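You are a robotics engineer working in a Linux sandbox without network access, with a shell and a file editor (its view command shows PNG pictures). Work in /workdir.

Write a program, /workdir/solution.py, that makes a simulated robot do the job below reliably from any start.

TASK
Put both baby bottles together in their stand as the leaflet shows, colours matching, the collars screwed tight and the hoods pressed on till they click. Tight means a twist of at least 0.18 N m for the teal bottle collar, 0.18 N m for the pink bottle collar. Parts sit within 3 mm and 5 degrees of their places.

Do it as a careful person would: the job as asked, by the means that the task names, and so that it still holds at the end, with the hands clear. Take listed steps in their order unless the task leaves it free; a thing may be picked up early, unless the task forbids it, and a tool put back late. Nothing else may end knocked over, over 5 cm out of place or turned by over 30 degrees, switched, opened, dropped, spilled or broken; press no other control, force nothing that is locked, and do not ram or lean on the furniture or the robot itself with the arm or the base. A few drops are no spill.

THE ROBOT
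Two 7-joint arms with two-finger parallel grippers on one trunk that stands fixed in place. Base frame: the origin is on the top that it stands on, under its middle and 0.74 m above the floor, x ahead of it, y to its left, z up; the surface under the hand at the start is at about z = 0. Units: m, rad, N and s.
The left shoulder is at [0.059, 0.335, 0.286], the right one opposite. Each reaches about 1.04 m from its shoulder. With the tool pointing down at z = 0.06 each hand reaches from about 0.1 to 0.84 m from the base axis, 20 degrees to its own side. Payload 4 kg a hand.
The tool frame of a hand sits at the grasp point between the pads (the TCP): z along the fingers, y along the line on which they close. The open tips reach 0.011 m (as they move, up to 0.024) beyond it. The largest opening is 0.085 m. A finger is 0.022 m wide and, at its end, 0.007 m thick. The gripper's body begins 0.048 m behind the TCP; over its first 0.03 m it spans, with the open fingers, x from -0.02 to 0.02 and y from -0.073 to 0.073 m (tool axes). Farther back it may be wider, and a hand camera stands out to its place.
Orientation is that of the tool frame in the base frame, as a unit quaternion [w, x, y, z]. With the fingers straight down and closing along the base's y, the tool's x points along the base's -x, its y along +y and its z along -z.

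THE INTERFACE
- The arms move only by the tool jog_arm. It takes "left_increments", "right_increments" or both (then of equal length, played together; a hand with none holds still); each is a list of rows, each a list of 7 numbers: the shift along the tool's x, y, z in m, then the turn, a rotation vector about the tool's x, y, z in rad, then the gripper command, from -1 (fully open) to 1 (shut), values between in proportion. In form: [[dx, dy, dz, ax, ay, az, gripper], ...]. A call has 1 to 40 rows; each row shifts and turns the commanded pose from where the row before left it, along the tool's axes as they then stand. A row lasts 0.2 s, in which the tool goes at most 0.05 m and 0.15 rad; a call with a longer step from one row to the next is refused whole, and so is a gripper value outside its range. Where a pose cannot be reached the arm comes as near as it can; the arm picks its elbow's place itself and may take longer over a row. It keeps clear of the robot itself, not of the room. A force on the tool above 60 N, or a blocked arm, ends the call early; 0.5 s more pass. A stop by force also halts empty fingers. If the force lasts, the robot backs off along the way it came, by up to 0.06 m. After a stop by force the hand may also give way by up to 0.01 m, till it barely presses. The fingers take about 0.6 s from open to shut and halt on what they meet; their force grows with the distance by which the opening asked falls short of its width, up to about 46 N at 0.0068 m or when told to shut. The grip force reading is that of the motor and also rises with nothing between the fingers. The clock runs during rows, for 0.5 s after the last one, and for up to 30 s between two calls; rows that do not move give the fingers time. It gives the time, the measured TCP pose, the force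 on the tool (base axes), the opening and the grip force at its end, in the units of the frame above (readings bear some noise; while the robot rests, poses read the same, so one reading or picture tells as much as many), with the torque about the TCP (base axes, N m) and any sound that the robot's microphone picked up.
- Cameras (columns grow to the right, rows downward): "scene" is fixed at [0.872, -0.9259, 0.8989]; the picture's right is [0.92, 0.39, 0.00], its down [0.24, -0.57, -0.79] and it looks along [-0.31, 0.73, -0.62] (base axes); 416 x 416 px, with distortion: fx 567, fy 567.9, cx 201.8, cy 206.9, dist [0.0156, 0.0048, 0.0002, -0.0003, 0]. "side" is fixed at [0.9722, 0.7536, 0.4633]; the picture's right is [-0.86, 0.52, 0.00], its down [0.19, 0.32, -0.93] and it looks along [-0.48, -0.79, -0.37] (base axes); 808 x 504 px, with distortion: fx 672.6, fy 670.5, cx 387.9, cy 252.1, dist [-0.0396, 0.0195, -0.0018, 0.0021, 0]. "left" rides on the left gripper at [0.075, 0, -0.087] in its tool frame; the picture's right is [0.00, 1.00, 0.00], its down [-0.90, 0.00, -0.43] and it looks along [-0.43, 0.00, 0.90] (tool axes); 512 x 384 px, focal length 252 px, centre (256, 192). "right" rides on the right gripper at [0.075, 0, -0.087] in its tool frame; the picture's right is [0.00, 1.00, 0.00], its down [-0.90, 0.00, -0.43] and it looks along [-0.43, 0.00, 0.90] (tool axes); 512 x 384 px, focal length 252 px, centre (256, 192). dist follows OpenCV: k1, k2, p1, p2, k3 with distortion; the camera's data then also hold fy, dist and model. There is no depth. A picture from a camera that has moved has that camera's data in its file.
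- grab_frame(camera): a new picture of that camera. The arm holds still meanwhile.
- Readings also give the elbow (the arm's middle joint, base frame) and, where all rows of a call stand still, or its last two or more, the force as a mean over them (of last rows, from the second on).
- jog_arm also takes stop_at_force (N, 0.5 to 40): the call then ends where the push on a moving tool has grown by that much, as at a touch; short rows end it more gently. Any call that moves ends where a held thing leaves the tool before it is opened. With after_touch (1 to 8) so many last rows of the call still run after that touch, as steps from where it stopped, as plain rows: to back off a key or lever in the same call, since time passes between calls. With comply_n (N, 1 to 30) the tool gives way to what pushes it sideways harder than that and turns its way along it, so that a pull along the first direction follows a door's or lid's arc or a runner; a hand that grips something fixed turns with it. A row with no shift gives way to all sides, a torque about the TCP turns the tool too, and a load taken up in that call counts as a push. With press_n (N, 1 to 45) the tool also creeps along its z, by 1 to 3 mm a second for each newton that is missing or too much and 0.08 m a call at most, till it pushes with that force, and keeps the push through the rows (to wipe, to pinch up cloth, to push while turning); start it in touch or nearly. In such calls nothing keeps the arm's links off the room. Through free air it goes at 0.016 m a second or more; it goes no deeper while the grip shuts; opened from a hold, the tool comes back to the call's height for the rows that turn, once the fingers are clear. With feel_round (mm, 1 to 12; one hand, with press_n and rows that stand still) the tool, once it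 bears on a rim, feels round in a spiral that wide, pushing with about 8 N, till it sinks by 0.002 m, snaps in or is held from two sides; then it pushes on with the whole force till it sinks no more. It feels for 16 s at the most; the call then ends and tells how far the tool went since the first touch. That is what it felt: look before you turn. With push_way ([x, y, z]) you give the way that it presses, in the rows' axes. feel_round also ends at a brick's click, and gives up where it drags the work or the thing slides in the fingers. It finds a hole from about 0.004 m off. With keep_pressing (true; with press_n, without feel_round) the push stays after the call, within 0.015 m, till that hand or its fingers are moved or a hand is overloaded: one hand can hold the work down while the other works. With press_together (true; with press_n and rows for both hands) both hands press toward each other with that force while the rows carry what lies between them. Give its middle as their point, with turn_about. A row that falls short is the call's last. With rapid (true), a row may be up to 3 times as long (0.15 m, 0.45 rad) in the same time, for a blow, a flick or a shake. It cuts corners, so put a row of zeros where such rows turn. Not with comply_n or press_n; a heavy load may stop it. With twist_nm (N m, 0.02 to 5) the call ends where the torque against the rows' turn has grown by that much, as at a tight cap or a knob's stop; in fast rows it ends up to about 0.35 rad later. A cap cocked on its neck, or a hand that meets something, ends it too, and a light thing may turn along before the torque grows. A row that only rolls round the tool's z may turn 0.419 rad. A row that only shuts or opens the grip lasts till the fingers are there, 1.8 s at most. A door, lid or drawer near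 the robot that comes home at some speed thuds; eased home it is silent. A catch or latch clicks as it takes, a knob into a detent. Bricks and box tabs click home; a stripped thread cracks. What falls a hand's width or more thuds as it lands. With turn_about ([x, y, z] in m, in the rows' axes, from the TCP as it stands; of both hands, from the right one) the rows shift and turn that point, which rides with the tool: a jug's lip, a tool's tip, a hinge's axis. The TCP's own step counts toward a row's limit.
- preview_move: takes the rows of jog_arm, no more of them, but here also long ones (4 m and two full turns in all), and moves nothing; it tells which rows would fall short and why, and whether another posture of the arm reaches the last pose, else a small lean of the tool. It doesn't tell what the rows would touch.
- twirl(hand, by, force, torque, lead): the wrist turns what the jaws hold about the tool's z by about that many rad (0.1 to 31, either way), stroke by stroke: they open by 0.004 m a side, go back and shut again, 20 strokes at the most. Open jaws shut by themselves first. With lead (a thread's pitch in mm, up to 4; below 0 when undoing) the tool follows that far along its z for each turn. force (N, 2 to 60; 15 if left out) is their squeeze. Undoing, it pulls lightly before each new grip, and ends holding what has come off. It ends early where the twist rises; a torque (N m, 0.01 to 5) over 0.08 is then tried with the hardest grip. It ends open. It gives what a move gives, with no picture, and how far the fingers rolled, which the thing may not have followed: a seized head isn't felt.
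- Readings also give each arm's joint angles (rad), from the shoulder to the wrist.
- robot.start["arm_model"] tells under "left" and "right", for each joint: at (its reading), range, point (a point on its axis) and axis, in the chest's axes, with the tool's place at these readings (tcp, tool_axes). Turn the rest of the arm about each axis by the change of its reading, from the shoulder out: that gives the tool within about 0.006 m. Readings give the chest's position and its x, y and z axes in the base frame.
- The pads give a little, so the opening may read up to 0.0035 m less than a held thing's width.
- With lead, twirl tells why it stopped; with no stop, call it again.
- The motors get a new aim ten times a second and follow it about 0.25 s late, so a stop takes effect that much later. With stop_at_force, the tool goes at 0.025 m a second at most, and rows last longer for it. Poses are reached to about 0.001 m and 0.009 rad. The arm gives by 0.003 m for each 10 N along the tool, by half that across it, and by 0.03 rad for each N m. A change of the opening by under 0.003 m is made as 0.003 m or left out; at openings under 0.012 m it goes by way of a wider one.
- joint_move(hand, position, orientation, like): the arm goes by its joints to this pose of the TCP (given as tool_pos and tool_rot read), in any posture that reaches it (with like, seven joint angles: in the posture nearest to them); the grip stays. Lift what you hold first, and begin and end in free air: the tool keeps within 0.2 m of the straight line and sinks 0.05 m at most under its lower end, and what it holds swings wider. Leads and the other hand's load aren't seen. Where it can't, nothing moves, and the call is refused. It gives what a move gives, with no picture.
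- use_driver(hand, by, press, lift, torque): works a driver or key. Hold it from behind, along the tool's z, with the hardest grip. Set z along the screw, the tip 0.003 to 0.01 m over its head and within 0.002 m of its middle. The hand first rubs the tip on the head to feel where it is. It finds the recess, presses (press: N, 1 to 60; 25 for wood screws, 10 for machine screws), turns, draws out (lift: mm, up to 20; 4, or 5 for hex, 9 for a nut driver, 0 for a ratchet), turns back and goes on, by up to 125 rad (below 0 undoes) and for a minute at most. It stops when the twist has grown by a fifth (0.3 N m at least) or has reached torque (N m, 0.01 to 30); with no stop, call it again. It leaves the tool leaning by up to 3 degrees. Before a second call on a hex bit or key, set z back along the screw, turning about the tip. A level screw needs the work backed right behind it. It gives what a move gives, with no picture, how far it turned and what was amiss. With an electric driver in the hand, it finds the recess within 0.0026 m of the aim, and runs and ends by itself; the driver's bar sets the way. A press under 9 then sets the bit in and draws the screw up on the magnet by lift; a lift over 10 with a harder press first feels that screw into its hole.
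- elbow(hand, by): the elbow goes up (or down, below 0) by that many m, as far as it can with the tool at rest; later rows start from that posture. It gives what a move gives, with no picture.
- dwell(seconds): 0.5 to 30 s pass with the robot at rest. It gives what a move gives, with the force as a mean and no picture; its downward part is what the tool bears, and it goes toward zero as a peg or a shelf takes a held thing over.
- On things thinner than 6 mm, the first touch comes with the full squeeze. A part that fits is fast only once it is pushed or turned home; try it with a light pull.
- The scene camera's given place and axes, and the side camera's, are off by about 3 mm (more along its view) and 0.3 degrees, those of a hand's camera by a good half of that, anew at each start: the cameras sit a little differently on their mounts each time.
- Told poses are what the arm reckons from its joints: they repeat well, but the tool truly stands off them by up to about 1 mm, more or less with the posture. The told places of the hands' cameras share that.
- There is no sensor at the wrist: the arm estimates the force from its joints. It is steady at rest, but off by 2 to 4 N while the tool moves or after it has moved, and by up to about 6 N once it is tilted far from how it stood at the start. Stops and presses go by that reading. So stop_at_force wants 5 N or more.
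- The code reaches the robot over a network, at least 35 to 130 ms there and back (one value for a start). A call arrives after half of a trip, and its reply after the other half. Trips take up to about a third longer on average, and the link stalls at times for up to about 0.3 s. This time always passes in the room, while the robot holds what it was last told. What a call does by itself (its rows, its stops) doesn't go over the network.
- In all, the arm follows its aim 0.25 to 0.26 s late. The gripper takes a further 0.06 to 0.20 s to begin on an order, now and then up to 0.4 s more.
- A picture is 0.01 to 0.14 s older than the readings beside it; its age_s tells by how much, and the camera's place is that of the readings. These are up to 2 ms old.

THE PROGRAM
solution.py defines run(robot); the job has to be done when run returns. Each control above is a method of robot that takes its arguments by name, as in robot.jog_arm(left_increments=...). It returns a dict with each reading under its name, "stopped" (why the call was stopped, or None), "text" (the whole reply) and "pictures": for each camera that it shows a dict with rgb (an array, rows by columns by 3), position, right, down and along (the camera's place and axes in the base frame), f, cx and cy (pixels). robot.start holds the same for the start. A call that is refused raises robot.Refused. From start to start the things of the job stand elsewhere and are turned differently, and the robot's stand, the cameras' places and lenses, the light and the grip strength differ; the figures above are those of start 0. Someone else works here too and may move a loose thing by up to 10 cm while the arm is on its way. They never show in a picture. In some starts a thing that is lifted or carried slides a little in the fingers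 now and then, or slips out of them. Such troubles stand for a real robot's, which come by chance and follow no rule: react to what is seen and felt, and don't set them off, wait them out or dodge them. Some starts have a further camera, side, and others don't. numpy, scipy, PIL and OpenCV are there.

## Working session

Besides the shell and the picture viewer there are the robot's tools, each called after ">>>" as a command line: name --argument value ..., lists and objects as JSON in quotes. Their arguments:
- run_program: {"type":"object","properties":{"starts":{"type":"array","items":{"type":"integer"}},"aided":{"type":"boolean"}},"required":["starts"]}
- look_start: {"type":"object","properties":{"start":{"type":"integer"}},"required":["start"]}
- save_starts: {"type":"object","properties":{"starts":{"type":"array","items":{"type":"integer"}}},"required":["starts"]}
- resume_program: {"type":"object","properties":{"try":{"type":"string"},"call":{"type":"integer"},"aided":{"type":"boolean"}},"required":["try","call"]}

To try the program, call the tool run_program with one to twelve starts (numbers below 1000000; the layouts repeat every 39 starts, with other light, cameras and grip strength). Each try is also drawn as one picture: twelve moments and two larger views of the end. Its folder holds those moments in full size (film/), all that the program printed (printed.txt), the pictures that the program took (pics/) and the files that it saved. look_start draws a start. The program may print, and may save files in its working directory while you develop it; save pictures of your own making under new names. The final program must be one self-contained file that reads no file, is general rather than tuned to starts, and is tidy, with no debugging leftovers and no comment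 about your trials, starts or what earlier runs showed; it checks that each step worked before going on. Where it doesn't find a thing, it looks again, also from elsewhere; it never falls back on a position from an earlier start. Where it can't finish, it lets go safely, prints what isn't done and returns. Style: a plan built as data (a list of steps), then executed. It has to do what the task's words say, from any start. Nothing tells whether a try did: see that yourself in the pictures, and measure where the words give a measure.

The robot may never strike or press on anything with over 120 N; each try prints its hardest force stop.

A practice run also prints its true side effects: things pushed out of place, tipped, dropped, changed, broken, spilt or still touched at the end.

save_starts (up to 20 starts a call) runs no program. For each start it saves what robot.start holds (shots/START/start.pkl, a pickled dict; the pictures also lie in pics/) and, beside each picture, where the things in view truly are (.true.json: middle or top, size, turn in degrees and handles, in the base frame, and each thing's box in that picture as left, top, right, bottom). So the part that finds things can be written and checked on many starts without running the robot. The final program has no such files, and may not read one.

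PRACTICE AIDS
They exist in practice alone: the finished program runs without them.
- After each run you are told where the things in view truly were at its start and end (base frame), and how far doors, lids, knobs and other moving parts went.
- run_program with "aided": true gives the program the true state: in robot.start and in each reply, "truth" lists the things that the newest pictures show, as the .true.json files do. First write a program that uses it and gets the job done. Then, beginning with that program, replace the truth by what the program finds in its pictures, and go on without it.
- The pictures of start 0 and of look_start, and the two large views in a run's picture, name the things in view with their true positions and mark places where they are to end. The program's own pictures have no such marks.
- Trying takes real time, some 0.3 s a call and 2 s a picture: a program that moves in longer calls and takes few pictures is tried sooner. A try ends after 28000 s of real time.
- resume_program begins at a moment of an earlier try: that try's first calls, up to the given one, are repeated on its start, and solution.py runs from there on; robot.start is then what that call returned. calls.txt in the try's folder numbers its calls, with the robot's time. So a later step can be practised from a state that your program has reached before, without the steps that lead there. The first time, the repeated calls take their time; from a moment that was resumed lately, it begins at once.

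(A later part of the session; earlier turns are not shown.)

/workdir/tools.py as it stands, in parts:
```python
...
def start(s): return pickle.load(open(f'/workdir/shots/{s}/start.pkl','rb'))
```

```bash
cd /workdir && cat src/j_job.py dev/trace.py build.py dev/lab.py dev/ed.py
```

```text
# ---------------------------------------------------------------- the job

ATTEMPTS = 7
SCREW_GRIP_HEIGHT = 0.0365
SCREW_PRESS = 32
SCREW_STROKE = 4.4
TIGHT_TWIST = 0.22


@dataclass(frozen=True)
class Step:
    """One thing to do to one part, and the state that the part is in once it is done."""
    action: str
    kind: str
    hue: str
    outcome: str

    def __str__(self):
        return f"{self.action.replace('_', ' ')} the {self.hue} {self.kind}"


LEAFLET = (
    ("bottle", [("set_in", "seated")]),
    ("vent", [("set_in", "seated")]),
    ("nipple", [("set_in", "seated")]),
    ("collar", [("set_in", "seated"), ("screw_tight", "fastened")]),
    ("hood", [("set_in", "seated"), ("press_on", "fastened")]),
)
PLAN = [Step(action, kind, hue, outcome)
        for kind, actions in LEAFLET for hue in HUES for action, outcome in actions]


class Worker:
    """Carries out the steps of the plan."""

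    def __init__(self, robot):
        self.rig, self.scene = Rig(robot), Scene()
        self.planner = Planner(self.rig, self.scene)
        self.eyes = Eyes(self.rig, self.scene, self.planner)

    def arms_for(self, point):
        return sorted(self.rig.arms, key=lambda arm: np.linalg.norm(point - arm.shoulder))

    def engage(self, arm):
        """Get the other arm out of this one's way."""
        other = self.rig.other(arm)
        if other.pose[1, 3] * other.outward < 0.44 or other.pose[2, 3] < 0.3:
            other.move(self.planner.parking(other))
            other.raise_elbow()
        return arm

    def set_in(self, part):
        arm = next((arm for arm in self.rig.arms if arm.load is part), None) or self.pick_up(part)
        if arm.load:
            self.set_down(arm, part)
            if not self.eyes.check_seat(arm, part):
                raise Setback(f"the {part.name} doesn't sit in its place")

    def pick_up(self, part):
        scene, eyes = self.scene, self.eyes
        if part.pose is None or part.state == "lost":
            place = scene.place_of(part)
            last = place if part.pose is None else part.pose
            arm = self.engage(self.arms_for(last[:3, 3])[0])
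            if np.linalg.norm((last - place)[:2, 3]) < 0.04 and eyes.check_seat(arm, part):
                return arm
            if part.state == "lost":
                eyes.find(arm, part)
        arms = self.arms_for(part.middle)
        self.engage(arms[0])
        move = self.planner.grasp(part, arms)
        arm = self.engage(move.arm)
        arm.asked = opening_for(part)
        views = eyes.look_round(arm, part.middle, yaw_and_lean(move.pose)[0])
        eyes.confirm(part, views)

        move, before = self.planner.grasp(part, [arm]), part.pose
        arm.move(move.path)
        views.append(eyes.look(arm))
        eyes.confirm(part, views)
        sway = turn(swing(before[:3, 2], part.pose[:3, 2]))
        pose = frame(part.middle, sway) @ frame(-part.middle_at(before)) @ move.pose
        arm.move(glide(arm.pose, backed(pose, STANDOFF)))
        self.close_in(arm, part, pose, views)

        for opening in GRIPS[part.kind].openings:
            if not arm.is_gripping(2.0):
                arm.open_to(opening)
        if not arm.is_gripping():
            part.state = "lost"
            raise Setback(f"the fingers met no {part.name}")
        miss = inverse(arm.pose) @ pose
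        miss[1, 3] = 0
        arm.load, arm.seat, part.state = part, miss @ move.seat, "held"
        rise = max(SAFE_FLOOR - part.lowest_at(part.pose), 0.06)
        arm.move(glide(arm.pose, shifted(arm.pose, UP * rise), stride=0.025))
        return arm

    def close_in(self, arm, part, pose, views):
        """Bring the open fingers round a part, and see that it is still there."""
        short = arm.feel_towards(pose, stride=0.005)
        if short > 0.003:
            tips = [(0, side * (arm.width / 2 + 0.005), reach(arm.width)) for side in (1, -1)]
            self.scene.bumps += [(x, y, 0.008, z) for x, y, z in carry(arm.pose, tips)]
            raise Setback(f"the fingers met something beside the {part.name}")
        before = part.middle
        self.eyes.confirm(part, views + [self.eyes.look(arm)])
        if np.linalg.norm(part.middle - before) > 0.004:
            raise Setback(f"the {part.name} has shifted")

    def set_down(self, arm, part):
        scene, eyes, seat = self.scene, self.eyes, SEATS[part.kind]
        self.engage(arm)
        place = scene.place_of(part)
        move = self.planner.placement(arm, place)
        top = place[:3, 3] + UP * (seat.clear - seat.home - 0.015)
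        views = eyes.look_round(arm, top, yaw_and_lean(move.pose)[0])
        offset = eyes.sight_stack(arm, part.hue, views)
        place = shifted(scene.place_of(part), offset)

        move = self.planner.placement(arm, place)
        arm.move(move.path)
        eyes.look(arm)
        pose = upright_tool(arm.seat, place[:3, 3], yaw_and_lean(move.pose)[0])
        hover = shifted(pose, UP * (seat.clear - seat.home))
        arm.move(glide(arm.pose, hover))
        arm.feel_towards(shifted(pose, -UP * 0.003), stride=0.003)
        if part.pose[2, 3] > seat.release:
            arm.move(glide(arm.pose, hover))
            raise Setback(f"the {part.name} doesn't go in")
        self.let_go(arm)

    def let_go(self, arm):
        arm.open_to(opening_for(arm.unload()))
        arm.move(glide(arm.pose, backed(arm.pose, STANDOFF), stride=0.02))

    def stack_top(self, part):
        """The arm that is to work on a seated part, and the point on its axis at its foot."""
        place = self.scene.place_of(part)[:3, 3]
        arm = self.engage(min(self.rig.arms, key=lambda arm: np.linalg.norm(arm.pose[:3, 3] - place)))
        views = self.eyes.look_round(arm, part.middle, arm.yaw)
        offset = self.eyes.sight_stack(arm, part.hue, views)
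        return arm, self.scene.place_of(part)[:3, 3] + offset

    def hover_over(self, arm, point, height):
        """Bring the upright tool over a point; returns its pose at that point."""
        goals = [tool_pose(point + UP * height, arm.yaw + yaw) for yaw in (0, 1, -1, 2, -2, np.pi)]
        arm.move(self.planner.reach_any(arm, goals, "reach over the stand"))
        return tool_pose(point, arm.yaw)

    def screw_tight(self, collar):
        """Turn the collar while pressing on it, so that the bottle stays put till it is tight."""
        arm, foot = self.stack_top(collar)
        arm.asked = opening_for(collar)
        pose = self.hover_over(arm, foot + UP * (SCREW_GRIP_HEIGHT + 0.001), 0.06)
        for stroke in range(6):
            way = np.sign(arm.chain.forward(arm.joints)[2][6] @ arm.pose[:3, 2])
            arm.move(rolled(arm.pose, -way * arm.joints[6] - SCREW_STROKE / 2, 0.4))
            pose = tool_pose(pose[:3, 3], arm.yaw)
            arm.move(glide(arm.pose, backed(pose, 0.01)))
            arm.feel_towards(pose)
            arm.open_to(0.0)
            if not 0.042 < arm.width < 0.058:
                raise Setback(f"the fingers missed the {collar.name}")
            twists, heights = [], []
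            for _ in range(4):
                arm.play(rolled(arm.pose, SCREW_STROKE / 4, 0.11), press_n=SCREW_PRESS)
                twists.append(arm.reading("wrist_torque")[2])
                heights.append(arm.pose[2, 3])
            pose[2, 3] = heights[-1] + 0.001
            self.ease_off(arm, SCREW_PRESS)
            arm.open_to(opening_for(collar))
            twist = np.mean(twists[1:]) - arm.reading("wrist_torque")[2]
            home = heights[-1] < TIGHT_COLLAR + SCREW_GRIP_HEIGHT + 0.002
            if home and heights[0] - heights[-1] < 0.0006 and twist > TIGHT_TWIST:
                collar.state = "fastened"
                collar.pose = self.scene.place_of(collar)
                break
        arm.move(glide(arm.pose, backed(arm.pose, 0.07)))
        if collar.state != "fastened":
            raise Setback(f"the {collar.name} doesn't come tight")

    @staticmethod
    def ease_off(arm, force):
        """Take back as much as the arm gave under a push."""
        arm.play([backed(arm.pose, 0.0003 * force)])

    def press_on(self, hood):
        """Press the hood's crown with shut fingertips till it clicks."""
        arm, foot = self.stack_top(hood)
        arm.asked = 0.0
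        pose = self.hover_over(arm, foot + UP * (hood.height + reach(0.0)), 0.03)
        arm.feel_towards(backed(pose, -0.005), stride=0.003)
        for force in (20, 30, 38, 45):
            arm.play([arm.pose] * 8, press_n=force)
            if "snap" in self.rig.reply["text"]:
                hood.state = "fastened"
                break
        self.ease_off(arm, force)
        arm.move(glide(arm.pose, backed(pose, 0.03)))
        arm.asked = FULL_OPENING
        if hood.state != "fastened":
            self.eyes.check_seat(arm, hood)
            raise Setback(f"the {hood.name} didn't click")

    def recover(self):
        """After a setback, draw low hands back up; an empty one opens first."""
        for arm in self.rig.arms:
            with suppress(Setback):
                arm.play([arm.pose])
            if not arm.load:
                arm.open_to(max(arm.width + 0.01, 0.06))
            if arm.pose[2, 3] < 0.22:
                clear = backed(arm.pose, 0.0 if arm.load else 0.04)
                arm.play(glide(arm.pose, clear, stride=0.02) + glide(clear, shifted(clear, UP * 0.06)))

    def is_done(self, step):
        return self.scene.parts[step.kind, step.hue].state in (step.outcome, "fastened")

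    def attempt(self, action, *arguments):
        """Try something a few times over; returns whether it worked."""
        for _ in range(ATTEMPTS):
            try:
                action(*arguments)
                return True
            except Setback as setback:
                print(f"setback: {setback}")
                with suppress(Setback):
                    self.recover()
        return False


def run(robot):
    worker = Worker(robot)
    stuck = set() if worker.attempt(worker.eyes.survey) else set(HUES)
    for step in PLAN:
        part = worker.scene.parts[step.kind, step.hue]
        if step.hue not in stuck and not worker.attempt(getattr(worker, step.action), part):
            stuck.add(step.hue)
    for arm in worker.rig.arms:
        worker.attempt(worker.engage, arm)
    left = [str(step) for step in PLAN if not worker.is_done(step)]
    print("not done: " + "; ".join(left) if left else "done: both bottles are put together")
# ---- development hooks: log to a file, record every view
import pickle, time, traceback
LOG=open('log.txt','w'); TRUTH={}; RIG=[None]; VIEWS=[]
def log(*a):
    t=RIG[0].reply.get('time_s',0) if RIG[0] else 0
    with np.printoptions(precision=3,suppress=True,linewidth=200): print(f'{t:6.1f} #{CALLS[0]}',*a,file=LOG,flush=True)
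CALLS=[0]
class Spy:
    def __init__(s,r): s._r=r; s.start=r.start; s.Refused=r.Refused
    def __getattr__(s,n):
        f=getattr(s._r,n)
        def g(**k):
            r=f(**k); CALLS[0]+=1
            if r.get('truth'): TRUTH['now']=r['truth']
            h=[l for l in r.get('text','').splitlines() if 'heard' in l]
            if h: log('   HEARD',h)
            if r.get('stopped') and 'as much as was asked' not in r['stopped']: log('   STOP',r['stopped'][:200])
            return r
        return g
KEY={'stand':'stand','leaflet':'leaflet','bottle':'%s baby bottle','vent':'vent','nipple':'nipple','collar':'%s bottle collar','hood':'%s bottle hood'}
def true_of(t,pose):
    k=KEY[t.kind]; k=k%t.hue if '%' in k else k
    c=t.middle_at(pose); L=[x for x in TRUTH.get('now',[]) if k in x['name']]
    return min(L,key=lambda x:np.linalg.norm(np.array(x['centre'])-c)) if L else None
def err(t,pose=None):
    pose=t.pose if pose is None else pose
    x=true_of(t,pose); tilt=np.degrees(angle_between(pose[:3,2],UP))
    if x is None: return f'at {t.middle_at(pose)} tilt {tilt:.0f}'
    e=(t.middle_at(pose)-x['centre'])*1000
    return f"err {e[0]:.1f} {e[1]:.1f} {e[2] if t.solids else 0:.1f} tilt {tilt:.0f}/{x['tilt']}"
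def wrap(cls,name,before=None,after=None):
    raw=cls.__dict__[name]; f=getattr(cls,name)
    def g(*a,**k):
        if before: before(*a,**k)
        t0=time.process_time()
        r=f(*a,**k)
        if after: after(r,*a,**k)
        return r
    setattr(cls,name,staticmethod(g) if isinstance(raw,staticmethod) else g)
FITS=[]
_fit=fit
def fit(*a,**k):
    r=_fit(*a,**k); FITS.append(r); del FITS[:-10]; return r
def sups(n): return ' '.join(f'{f.support:.2f}' for f in FITS[-n:])
_init=Rig.__init__
def _rig(s,robot): _init(s,robot); RIG[0]=s
Rig.__init__=_rig
_sb=Setback.__init__
def _setback(s,m): _sb(s,m); log('SETBACK',m,'|',sups(3),[(a.width,float(a.reading('grasp_force'))) for a in RIG[0].arms])
Setback.__init__=_setback
_view=View.__init__
def _v(s,picture,side,tool,width):
    _view(s,picture,side,tool,width); a=[a for a in RIG[0].arms if a.side==side][0]
    ok,jpg=cv2.imencode('.png',picture['rgb'])
    VIEWS.append(dict(call=CALLS[0],side=side,pic={**{k:v for k,v in picture.items() if k!='rgb'},'png':jpg},pose=tool,width=width,truth=TRUTH.get('now'),load=a.load and (a.load.kind,a.load.hue,a.seat),
      things={t.name:(t.pose,t.state) for t in [W[0].scene.stand,W[0].scene.leaflet,*W[0].scene.parts.values()]}))
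View.__init__=_v
W=[None]
wrap(Worker,'__init__',after=lambda r,s,robot:W.__setitem__(0,s))
def hold_text(m):
    y,l=yaw_and_lean(m.pose); return f'{m.arm.side} yaw {np.degrees(y):.0f} lean {np.degrees(np.linalg.norm(l)):.0f} rows {len(m.path)}'
wrap(Eyes,'survey',after=lambda r,s:log('survey',{k:(m*1000).round(1) for k,m in s.mounts.items()},[t.name for t in s.scene.parts.values() if t.pose is None]))
wrap(Eyes,'confirm',after=lambda r,s,t,v:log('  confirm',t.name,len(v),err(t),sups(2)))
OLD=[None]
wrap(Eyes,'measure_load',before=lambda a,v:OLD.__setitem__(0,a.seat),after=lambda r,a,v:log('  in hand',err(a.load),sups(8),'w',a.width,'gf',a.reading('grasp_force'),*([] if OLD[0] is a.seat else ['SLID',((a.seat-OLD[0])[:3,3]*1000).round(1),'%.0f deg'%np.degrees(angle_between(a.seat[:3,2],OLD[0][:3,2]))])))
wrap(Arm,'raise_elbow',after=lambda r,s:log('  elbow',s.side,s.joints.round(1)))
wrap(Eyes,'find',before=lambda s,a,t:log('  find',t.name),after=lambda r,s,a,t:log('  found',err(t)))
wrap(Eyes,'sight_stack',after=lambda r,s,a,h,v:log('  stack',(r*1000).round(1),sups(1),*[err(p,shifted(p.pose,r)) for p in s.scene.stack(h)[-1:]]))
wrap(Eyes,'check_seat',after=lambda r,s,a,p:log('  seat',r,sups(1),'fit',err(p,FITS[-1].pose),'off',((p.middle_at(FITS[-1].pose)-p.middle_at(s.scene.place_of(p)))*1000).round(1)))
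wrap(Planner,'grasp',after=lambda r,s,p,a:log('  grasp',hold_text(r),'slant',round(np.degrees(angle_between(-r.pose[:3,2],p.pose[:3,2])))))
wrap(Planner,'placement',after=lambda r,s,a,p:log('  place',hold_text(r)))
wrap(Arm,'feel_towards',after=lambda r,s,g,**k:log('  feel short %.1f'%(r*1000),'F',s.reading('force'),*(['foot z %.1f'%(s.load.pose[2,3]*1000)] if s.load else [])))
def _play(r,s,poses,**k):
    if 'press_n' in k: log('  press',k['press_n'],'z %.1f'%(s.pose[2,3]*1000),'F',s.reading('force'),'T',s.reading('wrist_torque'),'w',s.width,'j7 %.2f'%s.joints[6],r or '')
wrap(Arm,'play',after=_play)
for n in('set_in','screw_tight','press_on'): wrap(Worker,n,before=lambda s,p,n=n:log(n.upper(),p.name,p.state,[a.joints.round(1) for a in s.rig.arms]))
_run=run
def run(robot):
    try: _run(Spy(robot))
    except Exception: log(traceback.format_exc()); print(traceback.format_exc()[-600:])
    finally:
        for t in W[0].scene.parts.values(): log('FINAL',t.name,t.state)
        log('END cpu %.0f'%time.process_time())
        e=W[0].eyes
        pickle.dump(dict(views=VIEWS,mounts=e.mounts,balances={k:(b.wood,b.gains) for k,b in e.balances.items()}),open('views.pkl','wb'))
import sys,glob
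src='\n\n'.join(open(f).read() for f in sorted(glob.glob('/workdir/src/*.py')))
for extra in sys.argv[1:]: src+='\n\n'+open(f'/workdir/dev/{extra}.py').read()
open('/workdir/solution.py','w').write(src); compile(src,'solution.py','exec'); print(len(src.splitlines()),'lines')
import sys,glob,time; sys.path.insert(0,'/workdir')
from mont import *
import types
_src='\n\n'.join(open(f).read() for f in sorted(glob.glob('/workdir/src/*.py')))
open('/workdir/tmp/_all.py','w').write(_src); sys.path.insert(0,'/workdir/tmp')
from _all import *
np.set_printoptions(precision=3,suppress=True,linewidth=170)
def survey(s):
    d=pk(f'/workdir/data/survey_{s}.pkl')
    V=[View(v['pic'],v['side'],v['pose'],v['width']) for v in d['views']]
    for side in('left','right'):
        g=Balance([v for v in V if v.side==side])
        for v in V:
            if v.side==side: v.develop(g)
    T={}
    for v in d['views']:
        for t in v['truth']: T[(t['name'],round(t['centre'][1],2))]=t
    return V,list(T.values())
def draw(view,things,scale=1,span=0,poses=None):
    im=cv2.resize(np.ascontiguousarray(view.rgb[:,:,::-1]),None,fx=scale,fy=scale,interpolation=cv2.INTER_CUBIC)
    for i,t in enumerate(things):
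        pose=t.pose if poses is None else poses[i]
        if pose is None or not in_view(view,t,pose): continue
        for tr in traces(t,pose,view):
            tr=tr.only((sample(view.open,tr.pixels)>.99)&t.shown(pose,tr.points)) if len(tr.points) else tr
            if not len(tr.points): continue
            for p in tr.pixels: cv2.circle(im,tuple(np.int32((p+.5)*scale)),1 if scale>1 else 0,(0,0,255),-1)
            if span:
                o,c=find_edges(tr,view,span)
                for p,w in zip(tr.pixels+tr.normals*o[:,None],c):
                    if w>.3: cv2.circle(im,tuple(np.int32((p+.5)*scale)),1,(0,255,0),-1)
    return im
def crops(V,t,size=90,scale=3,span=3):
    out=[]
    for v in V:
        c=v.project(t.middle)
        if not in_view(v,t,t.pose): continue
        im=cv2.copyMakeBorder(draw(v,[t],scale,span),*[400*scale]*4,0)
        x,y=np.int32((c+400-size/2)*scale); cr=im[y:y+size*scale,x:x+size*scale]
        if cr.shape[:2]==(size*scale,)*2: out.append(cr)
    return out
def match(T,t,pose):
    c=t.middle_at(pose); hue=t.name.split()[0]
    key={'stand':'stand','leaflet':'leaflet','bottle':hue+' baby bottle','vent':'vent','nipple':'nipple','collar':hue+' bottle collar','hood':hue+' bottle hood'}[t.kind]
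    c2=[x for x in T if key in x['name']]
    if not c2: return np.full(3,999.),{'tilt':-1}
    x=min(c2,key=lambda x:np.linalg.norm(np.array(x['centre'])[:2]-c[:2]))
    e=(c-x['centre'])*1000
    if not t.solids: e[2]=np.degrees(wrapped(np.arctan2(pose[1,0],pose[0,0])-np.radians(x['yaw']-90*(t.kind=='leaflet'))))
    return e,x
def load_run(path):
    d=pk(f'/workdir/runs/{path}/views.pkl'); B={}
    for k,(w,g) in d['balances'].items():
        b=Balance.__new__(Balance); b.wood,b.gains=w,g; B[k]=b
    def view(r):
        v=View({**r['pic'],'rgb':cv2.imdecode(r['pic']['png'],1)},r['side'],r['pose'],r['width']).remount(d['mounts'][r['side']]).develop(B[r['side']])
        v.tool=r['pose']; return v
    return d['views'],view
def sub(p,a,b):
    p='/workdir/'+p; s=open(p).read(); assert s.count(a)==1,(p,s.count(a),a); open(p,'w').write(s.replace(a,b))
def between(p,a,b,new):
    p='/workdir/'+p; s=open(p).read(); i=s.index(a); j=s.index(b,i) if b else len(s); open(p,'w').write(s[:i]+new+s[j:])
```

View /workdir/start0/pics/000_side.png

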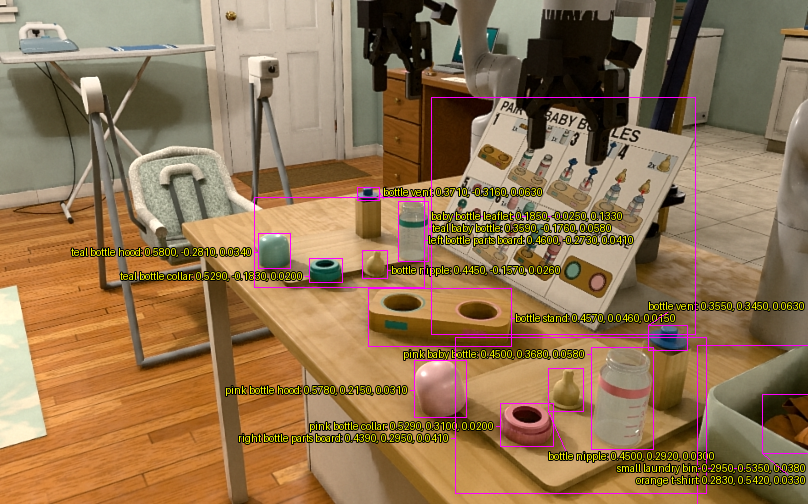

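```bash
cd /workdir && ls runs | tail -12; grep -n "SCREW" -A40 runs/017_start1/log.txt | head -120
```

```text
014_start34
014_start35
014_start36
014_start37
014_start38
015_start0
016_start0
017_start1
017_start11
017_start4
017_start9
018_start1
121: 285.5 #198 SCREW_TIGHT pink collar seated [array([ 0.7,  0.8,  0.2,  1.1, -0.1,  1.3,  0.3]), array([-0.3,  0.1,  0.1,  1.7, -0. ,  1.4,  0. ])]
122- 289.1 #202   confirm stand 2 err 0.9 -0.6 0.0 tilt 0/0 0.98 0.98
123- 289.1 #202   stack [-0.4 -0.5 -0. ] 0.65 err 0.1 0.3 0.5 tilt 0/0
124- 296.3 #206   feel short 0.8 F [-0.3 -0.9  0.8]
125- 300.6 #208   press 32 z 135.0 F [-7.3  3.6 30.9] T [0.23 0.07 0.17] w 0.0464 j7 -0.87 
126- 303.2 #209   press 32 z 134.2 F [-7.3  5.5 31.2] T [0.28 0.12 0.17] w 0.0464 j7 0.11 
127- 305.7 #210   press 32 z 133.3 F [-5.7  4.  31. ] T [0.19 0.59 0.06] w 0.0464 j7 1.09 
128- 308.3 #211   press 32 z 132.4 F [-6.5  4.1 32.9] T [0.64 0.26 0.22] w 0.0464 j7 2.05 
129- 316.0 #214 SETBACK the left arm fell short | 0.98 0.98 0.65 [(0.0752, 0.1), (0.0524, 0.1)]
130: 320.8 #219 SCREW_TIGHT pink collar seated [array([ 1.1,  1. ,  1.1,  0.9, -0.8,  1.6, -1.8]), array([-0.3,  0.1,  0.1,  1.7, -0. ,  1.4,  0. ])]
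131- 330.7 #223   confirm stand 2 err 0.7 -0.4 0.0 tilt 0/0 0.98 0.98
132- 330.7 #223   stack [ 0.4 -0.3 -0. ] 0.57 err 0.7 -0.3 2.5 tilt 0/0
133- 340.6 #227   feel short 0.4 F [ 0.7 -0.7  1.2]
134- 342.0 #228 SETBACK the fingers missed the pink collar | 0.98 0.98 0.57 [(0.0289, 50.6), (0.0623, 0.0)]
135: 347.6 #233 SCREW_TIGHT pink collar seated [array([ 1.1,  1. ,  1.1,  0.8, -0.8,  1.7, -1.9]), array([-0.3,  0.1,  0.1,  1.7, -0. ,  1.4,  0. ])]
136- 357.5 #237   confirm stand 2 err 0.6 -0.4 0.0 tilt 0/0 0.98 0.98
137- 357.5 #237   stack [ 0.5 -0.6 -0. ] 0.54 err 0.7 -0.7 2.5 tilt 0/0
138- 367.3 #241   feel short 0.8 F [0.8 0.2 0.7]
139- 369.0 #242 SETBACK the fingers missed the pink collar | 0.98 0.98 0.54 [(0.0289, 50.5), (0.0726, 0.0)]
140: 375.1 #247 SCREW_TIGHT pink collar seated [array([ 1.1,  1. ,  1. ,  0.8, -0.8,  1.7, -1.9]), array([-0.3,  0.1,  0.1,  1.7, -0. ,  1.4,  0. ])]
141- 391.2 #251   confirm stand 2 err 0.6 -0.4 0.0 tilt 0/0 0.98 0.98
142- 391.2 #251   stack [ 0.4 -0.7 -0. ] 0.57 err 0.6 -0.7 2.5 tilt 0/0
143- 396.8 #255   feel short 0.4 F [ 0.4 -0.7  1.5]
144- 398.5 #256 SETBACK the fingers missed the pink collar | 0.98 0.98 0.57 [(0.03, 51.2), (0.0825, 0.0)]
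145: 404.3 #261 SCREW_TIGHT pink collar seated [array([ 1.1,  1. ,  1.2,  0.8, -0.9,  1.7, -2.2]), array([-0.3,  0.1,  0.1,  1.7, -0. ,  1.4,  0. ])]
146- 420.6 #265   confirm stand 2 err 0.7 -0.3 0.0 tilt 0/0 0.98 0.98
147- 420.6 #265   stack [ 0.6  0.1 -0. ] 0.61 err -0.2 -1.0 2.5 tilt 0/0
148- 426.1 #269   feel short 0.3 F [ 0.1 -1.2  1. ]
149- 427.6 #270 SETBACK the fingers missed the pink collar | 0.98 0.98 0.61 [(0.03, 50.5), (0.0851, 0.1)]
150: 433.0 #275 SCREW_TIGHT pink collar seated [array([ 1.1,  1. ,  1.2,  0.8, -0.9,  1.7, -2.3]), array([-0.3,  0.1,  0.1,  1.7, -0. ,  1.4,  0. ])]
151- 443.1 #279   confirm stand 2 err 0.7 -0.4 0.0 tilt 0/0 0.98 0.98
152- 443.1 #279   stack [ 0.2 -0.1 -0. ] 0.59 err 0.4 -1.2 2.5 tilt 0/0
153- 452.8 #283   feel short 0.9 F [-2.   0.5  0.6]
154- 454.3 #284 SETBACK the fingers missed the pink collar | 0.98 0.98 0.59 [(0.0289, 51.0), (0.0851, 0.1)]
155: 459.4 #289 SCREW_TIGHT pink collar seated [array([ 1.1,  1. ,  1.1,  0.8, -0.8,  1.7, -2. ]), array([-0.3,  0.1,  0.1,  1.7, -0. ,  1.4,  0. ])]
156- 469.3 #293   confirm stand 2 err 0.8 -0.3 0.0 tilt 0/0 0.98 0.98
157- 469.3 #293   stack [ 0.1  0.1 -0. ] 0.61 err 0.4 -0.9 2.5 tilt 0/0
158- 479.0 #297   feel short 1.0 F [-0.8  1.2  2.2]
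159- 480.4 #298 SETBACK the fingers missed the pink collar | 0.98 0.98 0.61 [(0.0289, 50.9), (0.0851, 0.1)]
160- 485.7 #303 SET_IN teal collar loose [array([ 1.1,  1. ,  1.1,  0.8, -0.8,  1.7, -1.9]), array([-0.3,  0.1,  0.1,  1.7, -0. ,  1.4,  0. ])]
161- 490.4 #305   elbow left [ 0.5  0.1  1.   1.7 -0.1  1.4  0.1]
162- 490.4 #305   grasp right yaw -172 lean 0 rows 10 slant 0
163- 497.7 #309   confirm teal collar 2 err 0.6 1.5 -0.6 tilt 0/0 0.86 0.76
164- 497.7 #309   grasp right yaw -165 lean 0 rows 5 slant 0
165- 501.4 #311   confirm teal collar 3 err 0.6 1.4 -0.6 tilt 0/0 0.83 0.78
166- 505.2 #313   feel short 0.9 F [-0.4 -0.4 -0.6]
167- 505.2 #314   confirm teal collar 4 err 0.6 1.3 -0.6 tilt 0/0 0.77 0.57
168- 508.8 #316   place right yaw -135 lean 0 rows 8
169- 511.0 #318   in hand err 0.5 0.4 -0.2 tilt 0/0 0.66 0.71 0.71 0.70 0.65 0.60 0.59 0.71 w 0.0532 gf 50.6
170- 513.1 #320   in hand err -0.5 1.3 -0.1 tilt 1/1 0.62 0.69 0.69 0.74 0.58 0.54 0.54 0.74 w 0.0532 gf 50.3
171- 513.1 #320   confirm stand 2 err 0.5 1.6 0.0 tilt 0/0 0.97 0.98
172- 513.1 #320   stack [-0.5  1.  -0. ] 0.82 err 0.4 1.2 0.0 tilt 0/0
173- 513.1 #320   place right yaw -135 lean 0 rows 5
174- 515.2 #322   in hand err -0.3 1.0 0.3 tilt 0/0 0.54 0.59 0.59 0.71 0.59 0.57 0.58 0.70 w 0.0532 gf 50.7
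175- 521.5 #324   feel short 3.0 F [ 0.3  0.6 -0.6] foot z 100.0
176- 527.7 #330   seat True 0.85 fit err -0.2 1.4 -0.3 tilt 5/0 off [-0.1  1.1 -0.8]
177: 527.7 #330 SCREW_TIGHT teal collar seated [array([ 0.5,  0.1,  1. ,  1.7, -0.1,  1.4,  0.1]), array([ 0.3,  0.4, -0.3,  1.7,  0.1,  1. ,  0.2])]
178- 531.3 #334   confirm stand 2 err 0.7 1.4 0.0 tilt 0/0 0.98 0.97
179- 531.3 #334   stack [-0.   0.7 -0. ] 0.63 err 0.2 0.7 0.5 tilt 0/0
180- 538.1 #338   feel short 1.3 F [-0.9  1.5 -1.5]
181- 542.4 #340   press 32 z 135.2 F [-5.2 -6.1 30.8] T [-0.35  0.22  0.09] w 0.0471 j7 0.50 
182- 544.9 #341   press 32 z 134.6 F [-7.9 -5.  31.6] T [-0.34 -0.3  -0.02] w 0.0471 j7 -0.43 
183- 547.5 #342   press 32 z 133.3 F [-5.3 -3.9 31.8] T [-0.59  0.2  -0.03] w 0.0471 j7 -1.32 
184- 550.1 #343   press 32 z 132.4 F [-5.6 -3.1 30. ] T [-0.18  0.52  0.01] w 0.0471 j7 -2.19 
185- 559.2 #348   feel short 1.5 F [-0.3  1.1 -1.6]
186- 563.5 #350   press 32 z 132.0 F [-3.2 -5.9 29.8] T [0.02 0.05 0.08] w 0.0479 j7 0.51 
187- 566.1 #351   press 32 z 131.4 F [-5.5 -3.6 31.9] T [-0.19  0.    0.02] w 0.0479 j7 -0.40 
188- 568.7 #352   press 32 z 130.5 F [-5.4 -2.5 30.1] T [-0.49 -0.16  0.02] w 0.0479 j7 -1.30 
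189- 571.4 #353   press 32 z 129.8 F [-4.9 -2.1 29.8] T [-0.46  0.34 -0.03] w 0.0479 j7 -2.17 
190- 580.2 #358   feel short 0.8 F [-0.2  0.1 -0.5]
191- 584.4 #360   press 32 z 129.8 F [-4.8 -1.3 32.1] T [-0.22  0.4   0.2 ] w 0.0467 j7 0.41 
192- 587.0 #361   press 32 z 129.7 F [-5.4 -4.3 31.3] T [-0.15 -0.05  0.34] w 0.0467 j7 -0.53 
193- 589.6 #362   press 32 z 129.3 F [-2.5 -0.8 30.3] T [-0.61  0.3   0.37] w 0.0467 j7 -1.43 
194- 592.1 #363   press 32 z 129.3 F [-4.8 -3.7 31.8] T [0.13 0.73 0.26] w 0.0467 j7 -2.29 
195- 595.7 #366 SET_IN teal hood loose [array([ 0.5,  0.1,  1. ,  1.7, -0.1,  1.4,  0.1]), array([ 0.4,  0.5, -0.3,  1.6,  0.2,  1.1, -2.3])]
196- 595.7 #366   grasp right yaw 141 lean 24 rows 11 slant 24
197- 601.0 #370   confirm teal hood 2 err 0.4 1.3 0.1 tilt 0/0 0.70 0.74
198- 601.0 #370   grasp right yaw 146 lean 24 rows 6 slant 24
199- 603.7 #372   confirm teal hood 3 err 0.3 1.2 0.1 tilt 0/0 0.71 0.73
200- 607.7 #374   feel short 0.9 F [-1.6  1.8  0.3]
201- 607.7 #375   confirm teal hood 4 err 0.3 1.2 0.1 tilt 0/0 0.67 0.57
202- 611.3 #377   place right yaw -135 lean 24 rows 16
203- 615.2 #379   in hand err 0.0 0.1 -1.4 tilt 19/24 0.45 0.66 0.66 0.75 0.72 0.39 0.61 0.76 w 0.0498 gf 19.7 SLID [-1.8 -0.1  2.7] 5 deg
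204- 617.4 #381   in hand err 0.5 -0.2 -1.2 tilt 19/24 0.52 0.74 0.74 0.71 0.56 0.38 0.27 0.74 w 0.0498 gf 20.3
205- 617.4 #381   confirm stand 2 err 0.1 1.8 0.0 tilt 0/0 0.96 0.96
206- 617.4 #381   stack [-0.5 -0.6 -0. ] 0.61 err 0.5 1.9 0.5 tilt 0/0
207- 617.4 #381   place right yaw -135 lean 19 rows 5
208- 619.4 #383   in hand err -0.6 -0.0 -1.5 tilt 0/5 0.60 0.57 0.60 0.65 0.54 0.54 0.54 0.62 w 0.0498 gf 19.7
209- 624.9 #385   feel short 6.6 F [-0.5  0.1 -1.9] foot z 112.5
210- 631.3 #391   seat True 0.69 fit err 0.6 0.6 1.7 tilt 0/0 off [-0.4 -0.9  1.7]
211- 631.3 #391 PRESS_ON teal hood seated [array([ 0.5,  0.1,  1. ,  1.7, -0.1,  1.4,  0.1]), array([ 0.2,  0.5, -1. ,  1.7,  0.5,  1.2, -0.5])]
212- 634.8 #395   confirm stand 2 err 0.1 1.0 0.0 tilt 0/0 0.98 0.98
213- 634.8 #395   stack [-0.6  0.3  0. ] 0.66 err 0.4 0.8 0.0 tilt 0/0
214- 640.6 #397   feel short 5.0 F [ 0.  -0.2 -0.9]
215- 640.6 #398    HEARD ['heard: snap']
216- 642.8 #398   press 20 z 181.9 F [-0.8 -2.6 20.3] T [-0.15  0.33  0.08] w 0.0 j7 -0.36 
217- 649.2 #402   elbow right [-0.9  0.1 -0.6  1.6  0.1  1.4 -0.1]
```

```bash
cd /workdir && cat tmp/v11.py; cat tools.py; python3 - <<'E'
import pickle
d=pickle.load(open('data/found.pkl','rb'))
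print(type(d), list(d)[:3]); x=d[list(d)[0]]; print(type(x)); 
print(x.keys() if hasattr(x,'keys') else x)
s=pickle.load(open('shots/9/start.pkl','rb')); print(s.keys())
E
grep -n "SETBACK" runs/017_start9/log.txt runs/017_start11/log.txt runs/017_start4/log.txt | cut -c1-220
```

```text
from dev.lab import *
import sys,pickle
R={}; out={}
for s in (map(int,sys.argv[1:]) if sys.argv[1:] else range(39)):
    t0=time.time(); V,T=survey(s); vol=Volume(V)
    th=[make_leaflet(),make_stand()]+[make_part(k,h) for k in('collar','hood','bottle','vent','nipple') for h in('pink','teal')]
    found=[]; sup={}
    for t in th:
        f=search(t,vol,[x for x in found if x.solids])
        if f is None: print(s,t.name,'not found'); continue
        t.pose=f.pose; found.append(t)
        if t.kind=='leaflet': vol.forget(t.gap(vol.cells)<0.008)
    parts=[x for x in found if x.solids]
    for _ in range(2):
        for side in('left','right'):
            W=[v for v in V if v.side==side]; use=[t for t in found if t.kind!='leaflet']
            m=mount_error(W,use,[grounded(t,t.pose)[1] for t in use])
            for v in W: v.remount(m)
        for t in found: f=rest(t,t.pose,V,parts); t.pose=f.pose; sup[t.name]=f.support
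    for t in found:
        e,x=match(T,t,t.pose); dt=np.degrees(angle_between(t.pose[:3,2],UP))-x['tilt']
        R.setdefault(t.kind,[]).append(np.r_[e,dt,sup[t.name]])
        if np.abs(e).max()>(8 if t.kind=='leaflet' else 5) or abs(dt)>9 or sup[t.name]<.45: print(s,t.name,'e',e.round(1),'tilt',round(np.degrees(angle_between(t.pose[:3,2],UP))),x['tilt'],'sup %.2f'%sup[t.name])
    out[s]=dict(poses={t.name:t.pose for t in found},mounts={v.side:v.mount for v in V})
for k,x in R.items():
    x=np.array(x); print(f'{k:8s} med',np.median(x,0).round(2),'p90',np.percentile(np.abs(x[:,:4]),90,axis=0).round(1),'minsup %.2f'%x[:,4].min())
print(time.time()-t0)
if not sys.argv[1:]: pickle.dump(out,open('data/found.pkl','wb'))
import json,glob,pickle,numpy as np,cv2
def truth(s):
    out={}
    for f in sorted(glob.glob(f'/workdir/shots/{s}/pics/*.true.json')):
        for t in json.load(open(f))['things']:
            k=(t['name'],tuple(t['centre']))
            out[k]=t
    return list(out.values())
def start(s): return pickle.load(open(f'/workdir/shots/{s}/start.pkl','rb'))
<class 'dict'> [0, 1, 2]
<class 'dict'>
dict_keys(['poses', 'mounts'])
dict_keys(['stopped', 'text', 'time_s', 'left_tool_pos', 'left_tool_rot', 'left_force', 'left_wrist_torque', 'left_grip_width', 'left_grasp_force', 'left_joint angles', 'left_elbow', 'right_tool_pos', 'right_tool_rot', 'right_force', 'right_wrist_torque', 'right_grip_width', 'right_grasp_force', 'right_joint angles', 'right_elbow', 'chest position', 'chest axes', 'pictures', 'arm_model'])
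runs/017_start9/log.txt:4:  24.4 #16 SETBACK there is no way to take the pink bottle | 0.87 0.66 0.64 [(0.0851, 0.0), (0.0851, 0.0)]
runs/017_start9/log.txt:6:  30.0 #20 SETBACK there is no way to take the pink bottle | 0.87 0.66 0.64 [(0.0851, 0.1), (0.0851, 0.0)]
runs/017_start9/log.txt:8:  35.5 #24 SETBACK there is no way to take the pink bottle | 0.87 0.66 0.64 [(0.0851, 0.0), (0.0851, 0.0)]
runs/017_start9/log.txt:10:  41.1 #28 SETBACK there is no way to take the pink bottle | 0.87 0.66 0.64 [(0.0851, 0.0), (0.0851, 0.1)]
runs/017_start9/log.txt:12:  46.8 #32 SETBACK there is no way to take the pink bottle | 0.87 0.66 0.64 [(0.0851, 0.1), (0.0851, 0.1)]
runs/017_start9/log.txt:14:  52.6 #36 SETBACK there is no way to take the pink bottle | 0.87 0.66 0.64 [(0.0851, 0.0), (0.0851, 0.0)]
runs/017_start9/log.txt:16:  58.2 #40 SETBACK there is no way to take the pink bottle | 0.87 0.66 0.64 [(0.0851, 0.0), (0.0851, 0.0)]
runs/017_start9/log.txt:33:  94.6 #66 SETBACK the teal bottle doesn't go in | 0.13 0.20 0.48 [(0.0851, 0.1), (0.0522, 41.4)]
runs/017_start9/log.txt:91: 219.5 #154 SETBACK the teal collar doesn't go in | 0.53 0.53 0.65 [(0.0851, 0.0), (0.0542, 39.0)]
runs/017_start9/log.txt:115: 293.9 #198 SETBACK the right arm fell short | 0.97 0.98 0.64 [(0.0851, 0.1), (0.0756, 0.1)]
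runs/017_start9/log.txt:120: 312.4 #212 SETBACK the fingers missed the teal collar | 0.99 0.99 0.39 [(0.0851, 0.1), (0.0297, 41.1)]
runs/017_start9/log.txt:125: 330.1 #226 SETBACK the fingers missed the teal collar | 0.99 0.99 0.38 [(0.0851, 0.2), (0.0297, 41.9)]
runs/017_start9/log.txt:130: 359.8 #240 SETBACK the fingers missed the teal collar | 0.98 0.99 0.40 [(0.0851, 0.2), (0.0297, 38.1)]
runs/017_start9/log.txt:135: 377.1 #254 SETBACK the fingers missed the teal collar | 0.99 0.99 0.39 [(0.0851, 0.1), (0.0297, 42.5)]
runs/017_start9/log.txt:140: 406.5 #268 SETBACK the fingers missed the teal collar | 0.98 0.99 0.39 [(0.0851, 0.2), (0.0297, 42.2)]
runs/017_start9/log.txt:145: 436.2 #282 SETBACK the fingers missed the teal collar | 0.98 0.99 0.38 [(0.0851, 0.2), (0.0297, 41.2)]
runs/017_start11/log.txt:77: 188.4 #129 SETBACK the pink nipple isn't where it was | 0.42 0.40 0.12 [(0.0515, 0.1), (0.0374, 0.0)]
runs/017_start11/log.txt:86: 215.3 #151 SETBACK the pink nipple isn't where it was | 0.45 0.41 0.11 [(0.0515, 0.0), (0.0608, 0.1)]
runs/017_start11/log.txt:95: 241.3 #173 SETBACK the pink nipple isn't where it was | 0.46 0.41 0.16 [(0.0515, 0.0), (0.071, 0.1)]
runs/017_start11/log.txt:104: 268.2 #195 SETBACK the pink nipple isn't where it was | 0.43 0.40 0.11 [(0.0515, 0.1), (0.0815, 0.1)]
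runs/017_start11/log.txt:113: 294.5 #217 SETBACK the pink nipple isn't where it was | 0.44 0.42 0.11 [(0.0515, 0.0), (0.085, 0.0)]
runs/017_start11/log.txt:122: 321.5 #239 SETBACK the pink nipple isn't where it was | 0.45 0.41 0.10 [(0.0515, 0.1), (0.085, 0.0)]
runs/017_start11/log.txt:131: 347.7 #261 SETBACK the pink nipple isn't where it was | 0.48 0.41 0.10 [(0.0515, 0.1), (0.085, 0.1)]
runs/017_start11/log.txt:174: 462.5 #334 SETBACK the right arm fell short | 0.96 0.95 0.62 [(0.0523, 0.1), (0.0753, 0.1)]
runs/017_start11/log.txt:179: 491.0 #348 SETBACK the fingers missed the teal collar | 0.98 0.98 0.58 [(0.0624, 0.0), (0.0293, 38.5)]
runs/017_start11/log.txt:184: 520.3 #362 SETBACK the fingers missed the teal collar | 0.98 0.98 0.57 [(0.0725, 0.1), (0.0293, 37.1)]
runs/017_start11/log.txt:189: 549.6 #376 SETBACK the fingers missed the teal collar | 0.98 0.98 0.55 [(0.0823, 0.0), (0.0293, 38.6)]
runs/017_start11/log.txt:194: 578.7 #390 SETBACK the fingers missed the teal collar | 0.98 0.98 0.57 [(0.085, 0.0), (0.0293, 38.7)]
runs/017_start11/log.txt:199: 607.3 #404 SETBACK the fingers missed the teal collar | 0.98 0.98 0.56 [(0.085, 0.2), (0.0296, 38.2)]
runs/017_start11/log.txt:204: 635.9 #418 SETBACK the fingers missed the teal collar | 0.97 0.97 0.56 [(0.085, 0.1), (0.0293, 37.9)]
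runs/017_start4/log.txt:129: 322.3 #217 SETBACK the left arm fell short | 0.98 0.99 0.64 [(0.0756, 0.0), (0.0516, 0.0)]
runs/017_start4/log.txt:134: 339.2 #231 SETBACK the fingers missed the pink collar | 0.98 0.97 0.50 [(0.0291, 38.1), (0.0616, 0.0)]
runs/017_start4/log.txt:139: 356.1 #245 SETBACK the fingers missed the pink collar | 0.98 0.98 0.52 [(0.0296, 39.0), (0.0716, 0.1)]
runs/017_start4/log.txt:144: 375.2 #259 SETBACK the fingers missed the pink collar | 0.98 0.98 0.53 [(0.0296, 36.4), (0.0816, 0.0)]
runs/017_start4/log.txt:149: 393.6 #273 SETBACK the fingers missed the pink collar | 0.98 0.98 0.53 [(0.0296, 38.7), (0.0853, 0.0)]
runs/017_start4/log.txt:154: 411.4 #287 SETBACK the fingers missed the pink collar | 0.98 0.98 0.51 [(0.0296, 39.2), (0.0853, 0.2)]
runs/017_start4/log.txt:159: 430.1 #301 SETBACK the fingers missed the pink collar | 0.98 0.98 0.50 [(0.0296, 38.4), (0.0853, 0.1)]
```

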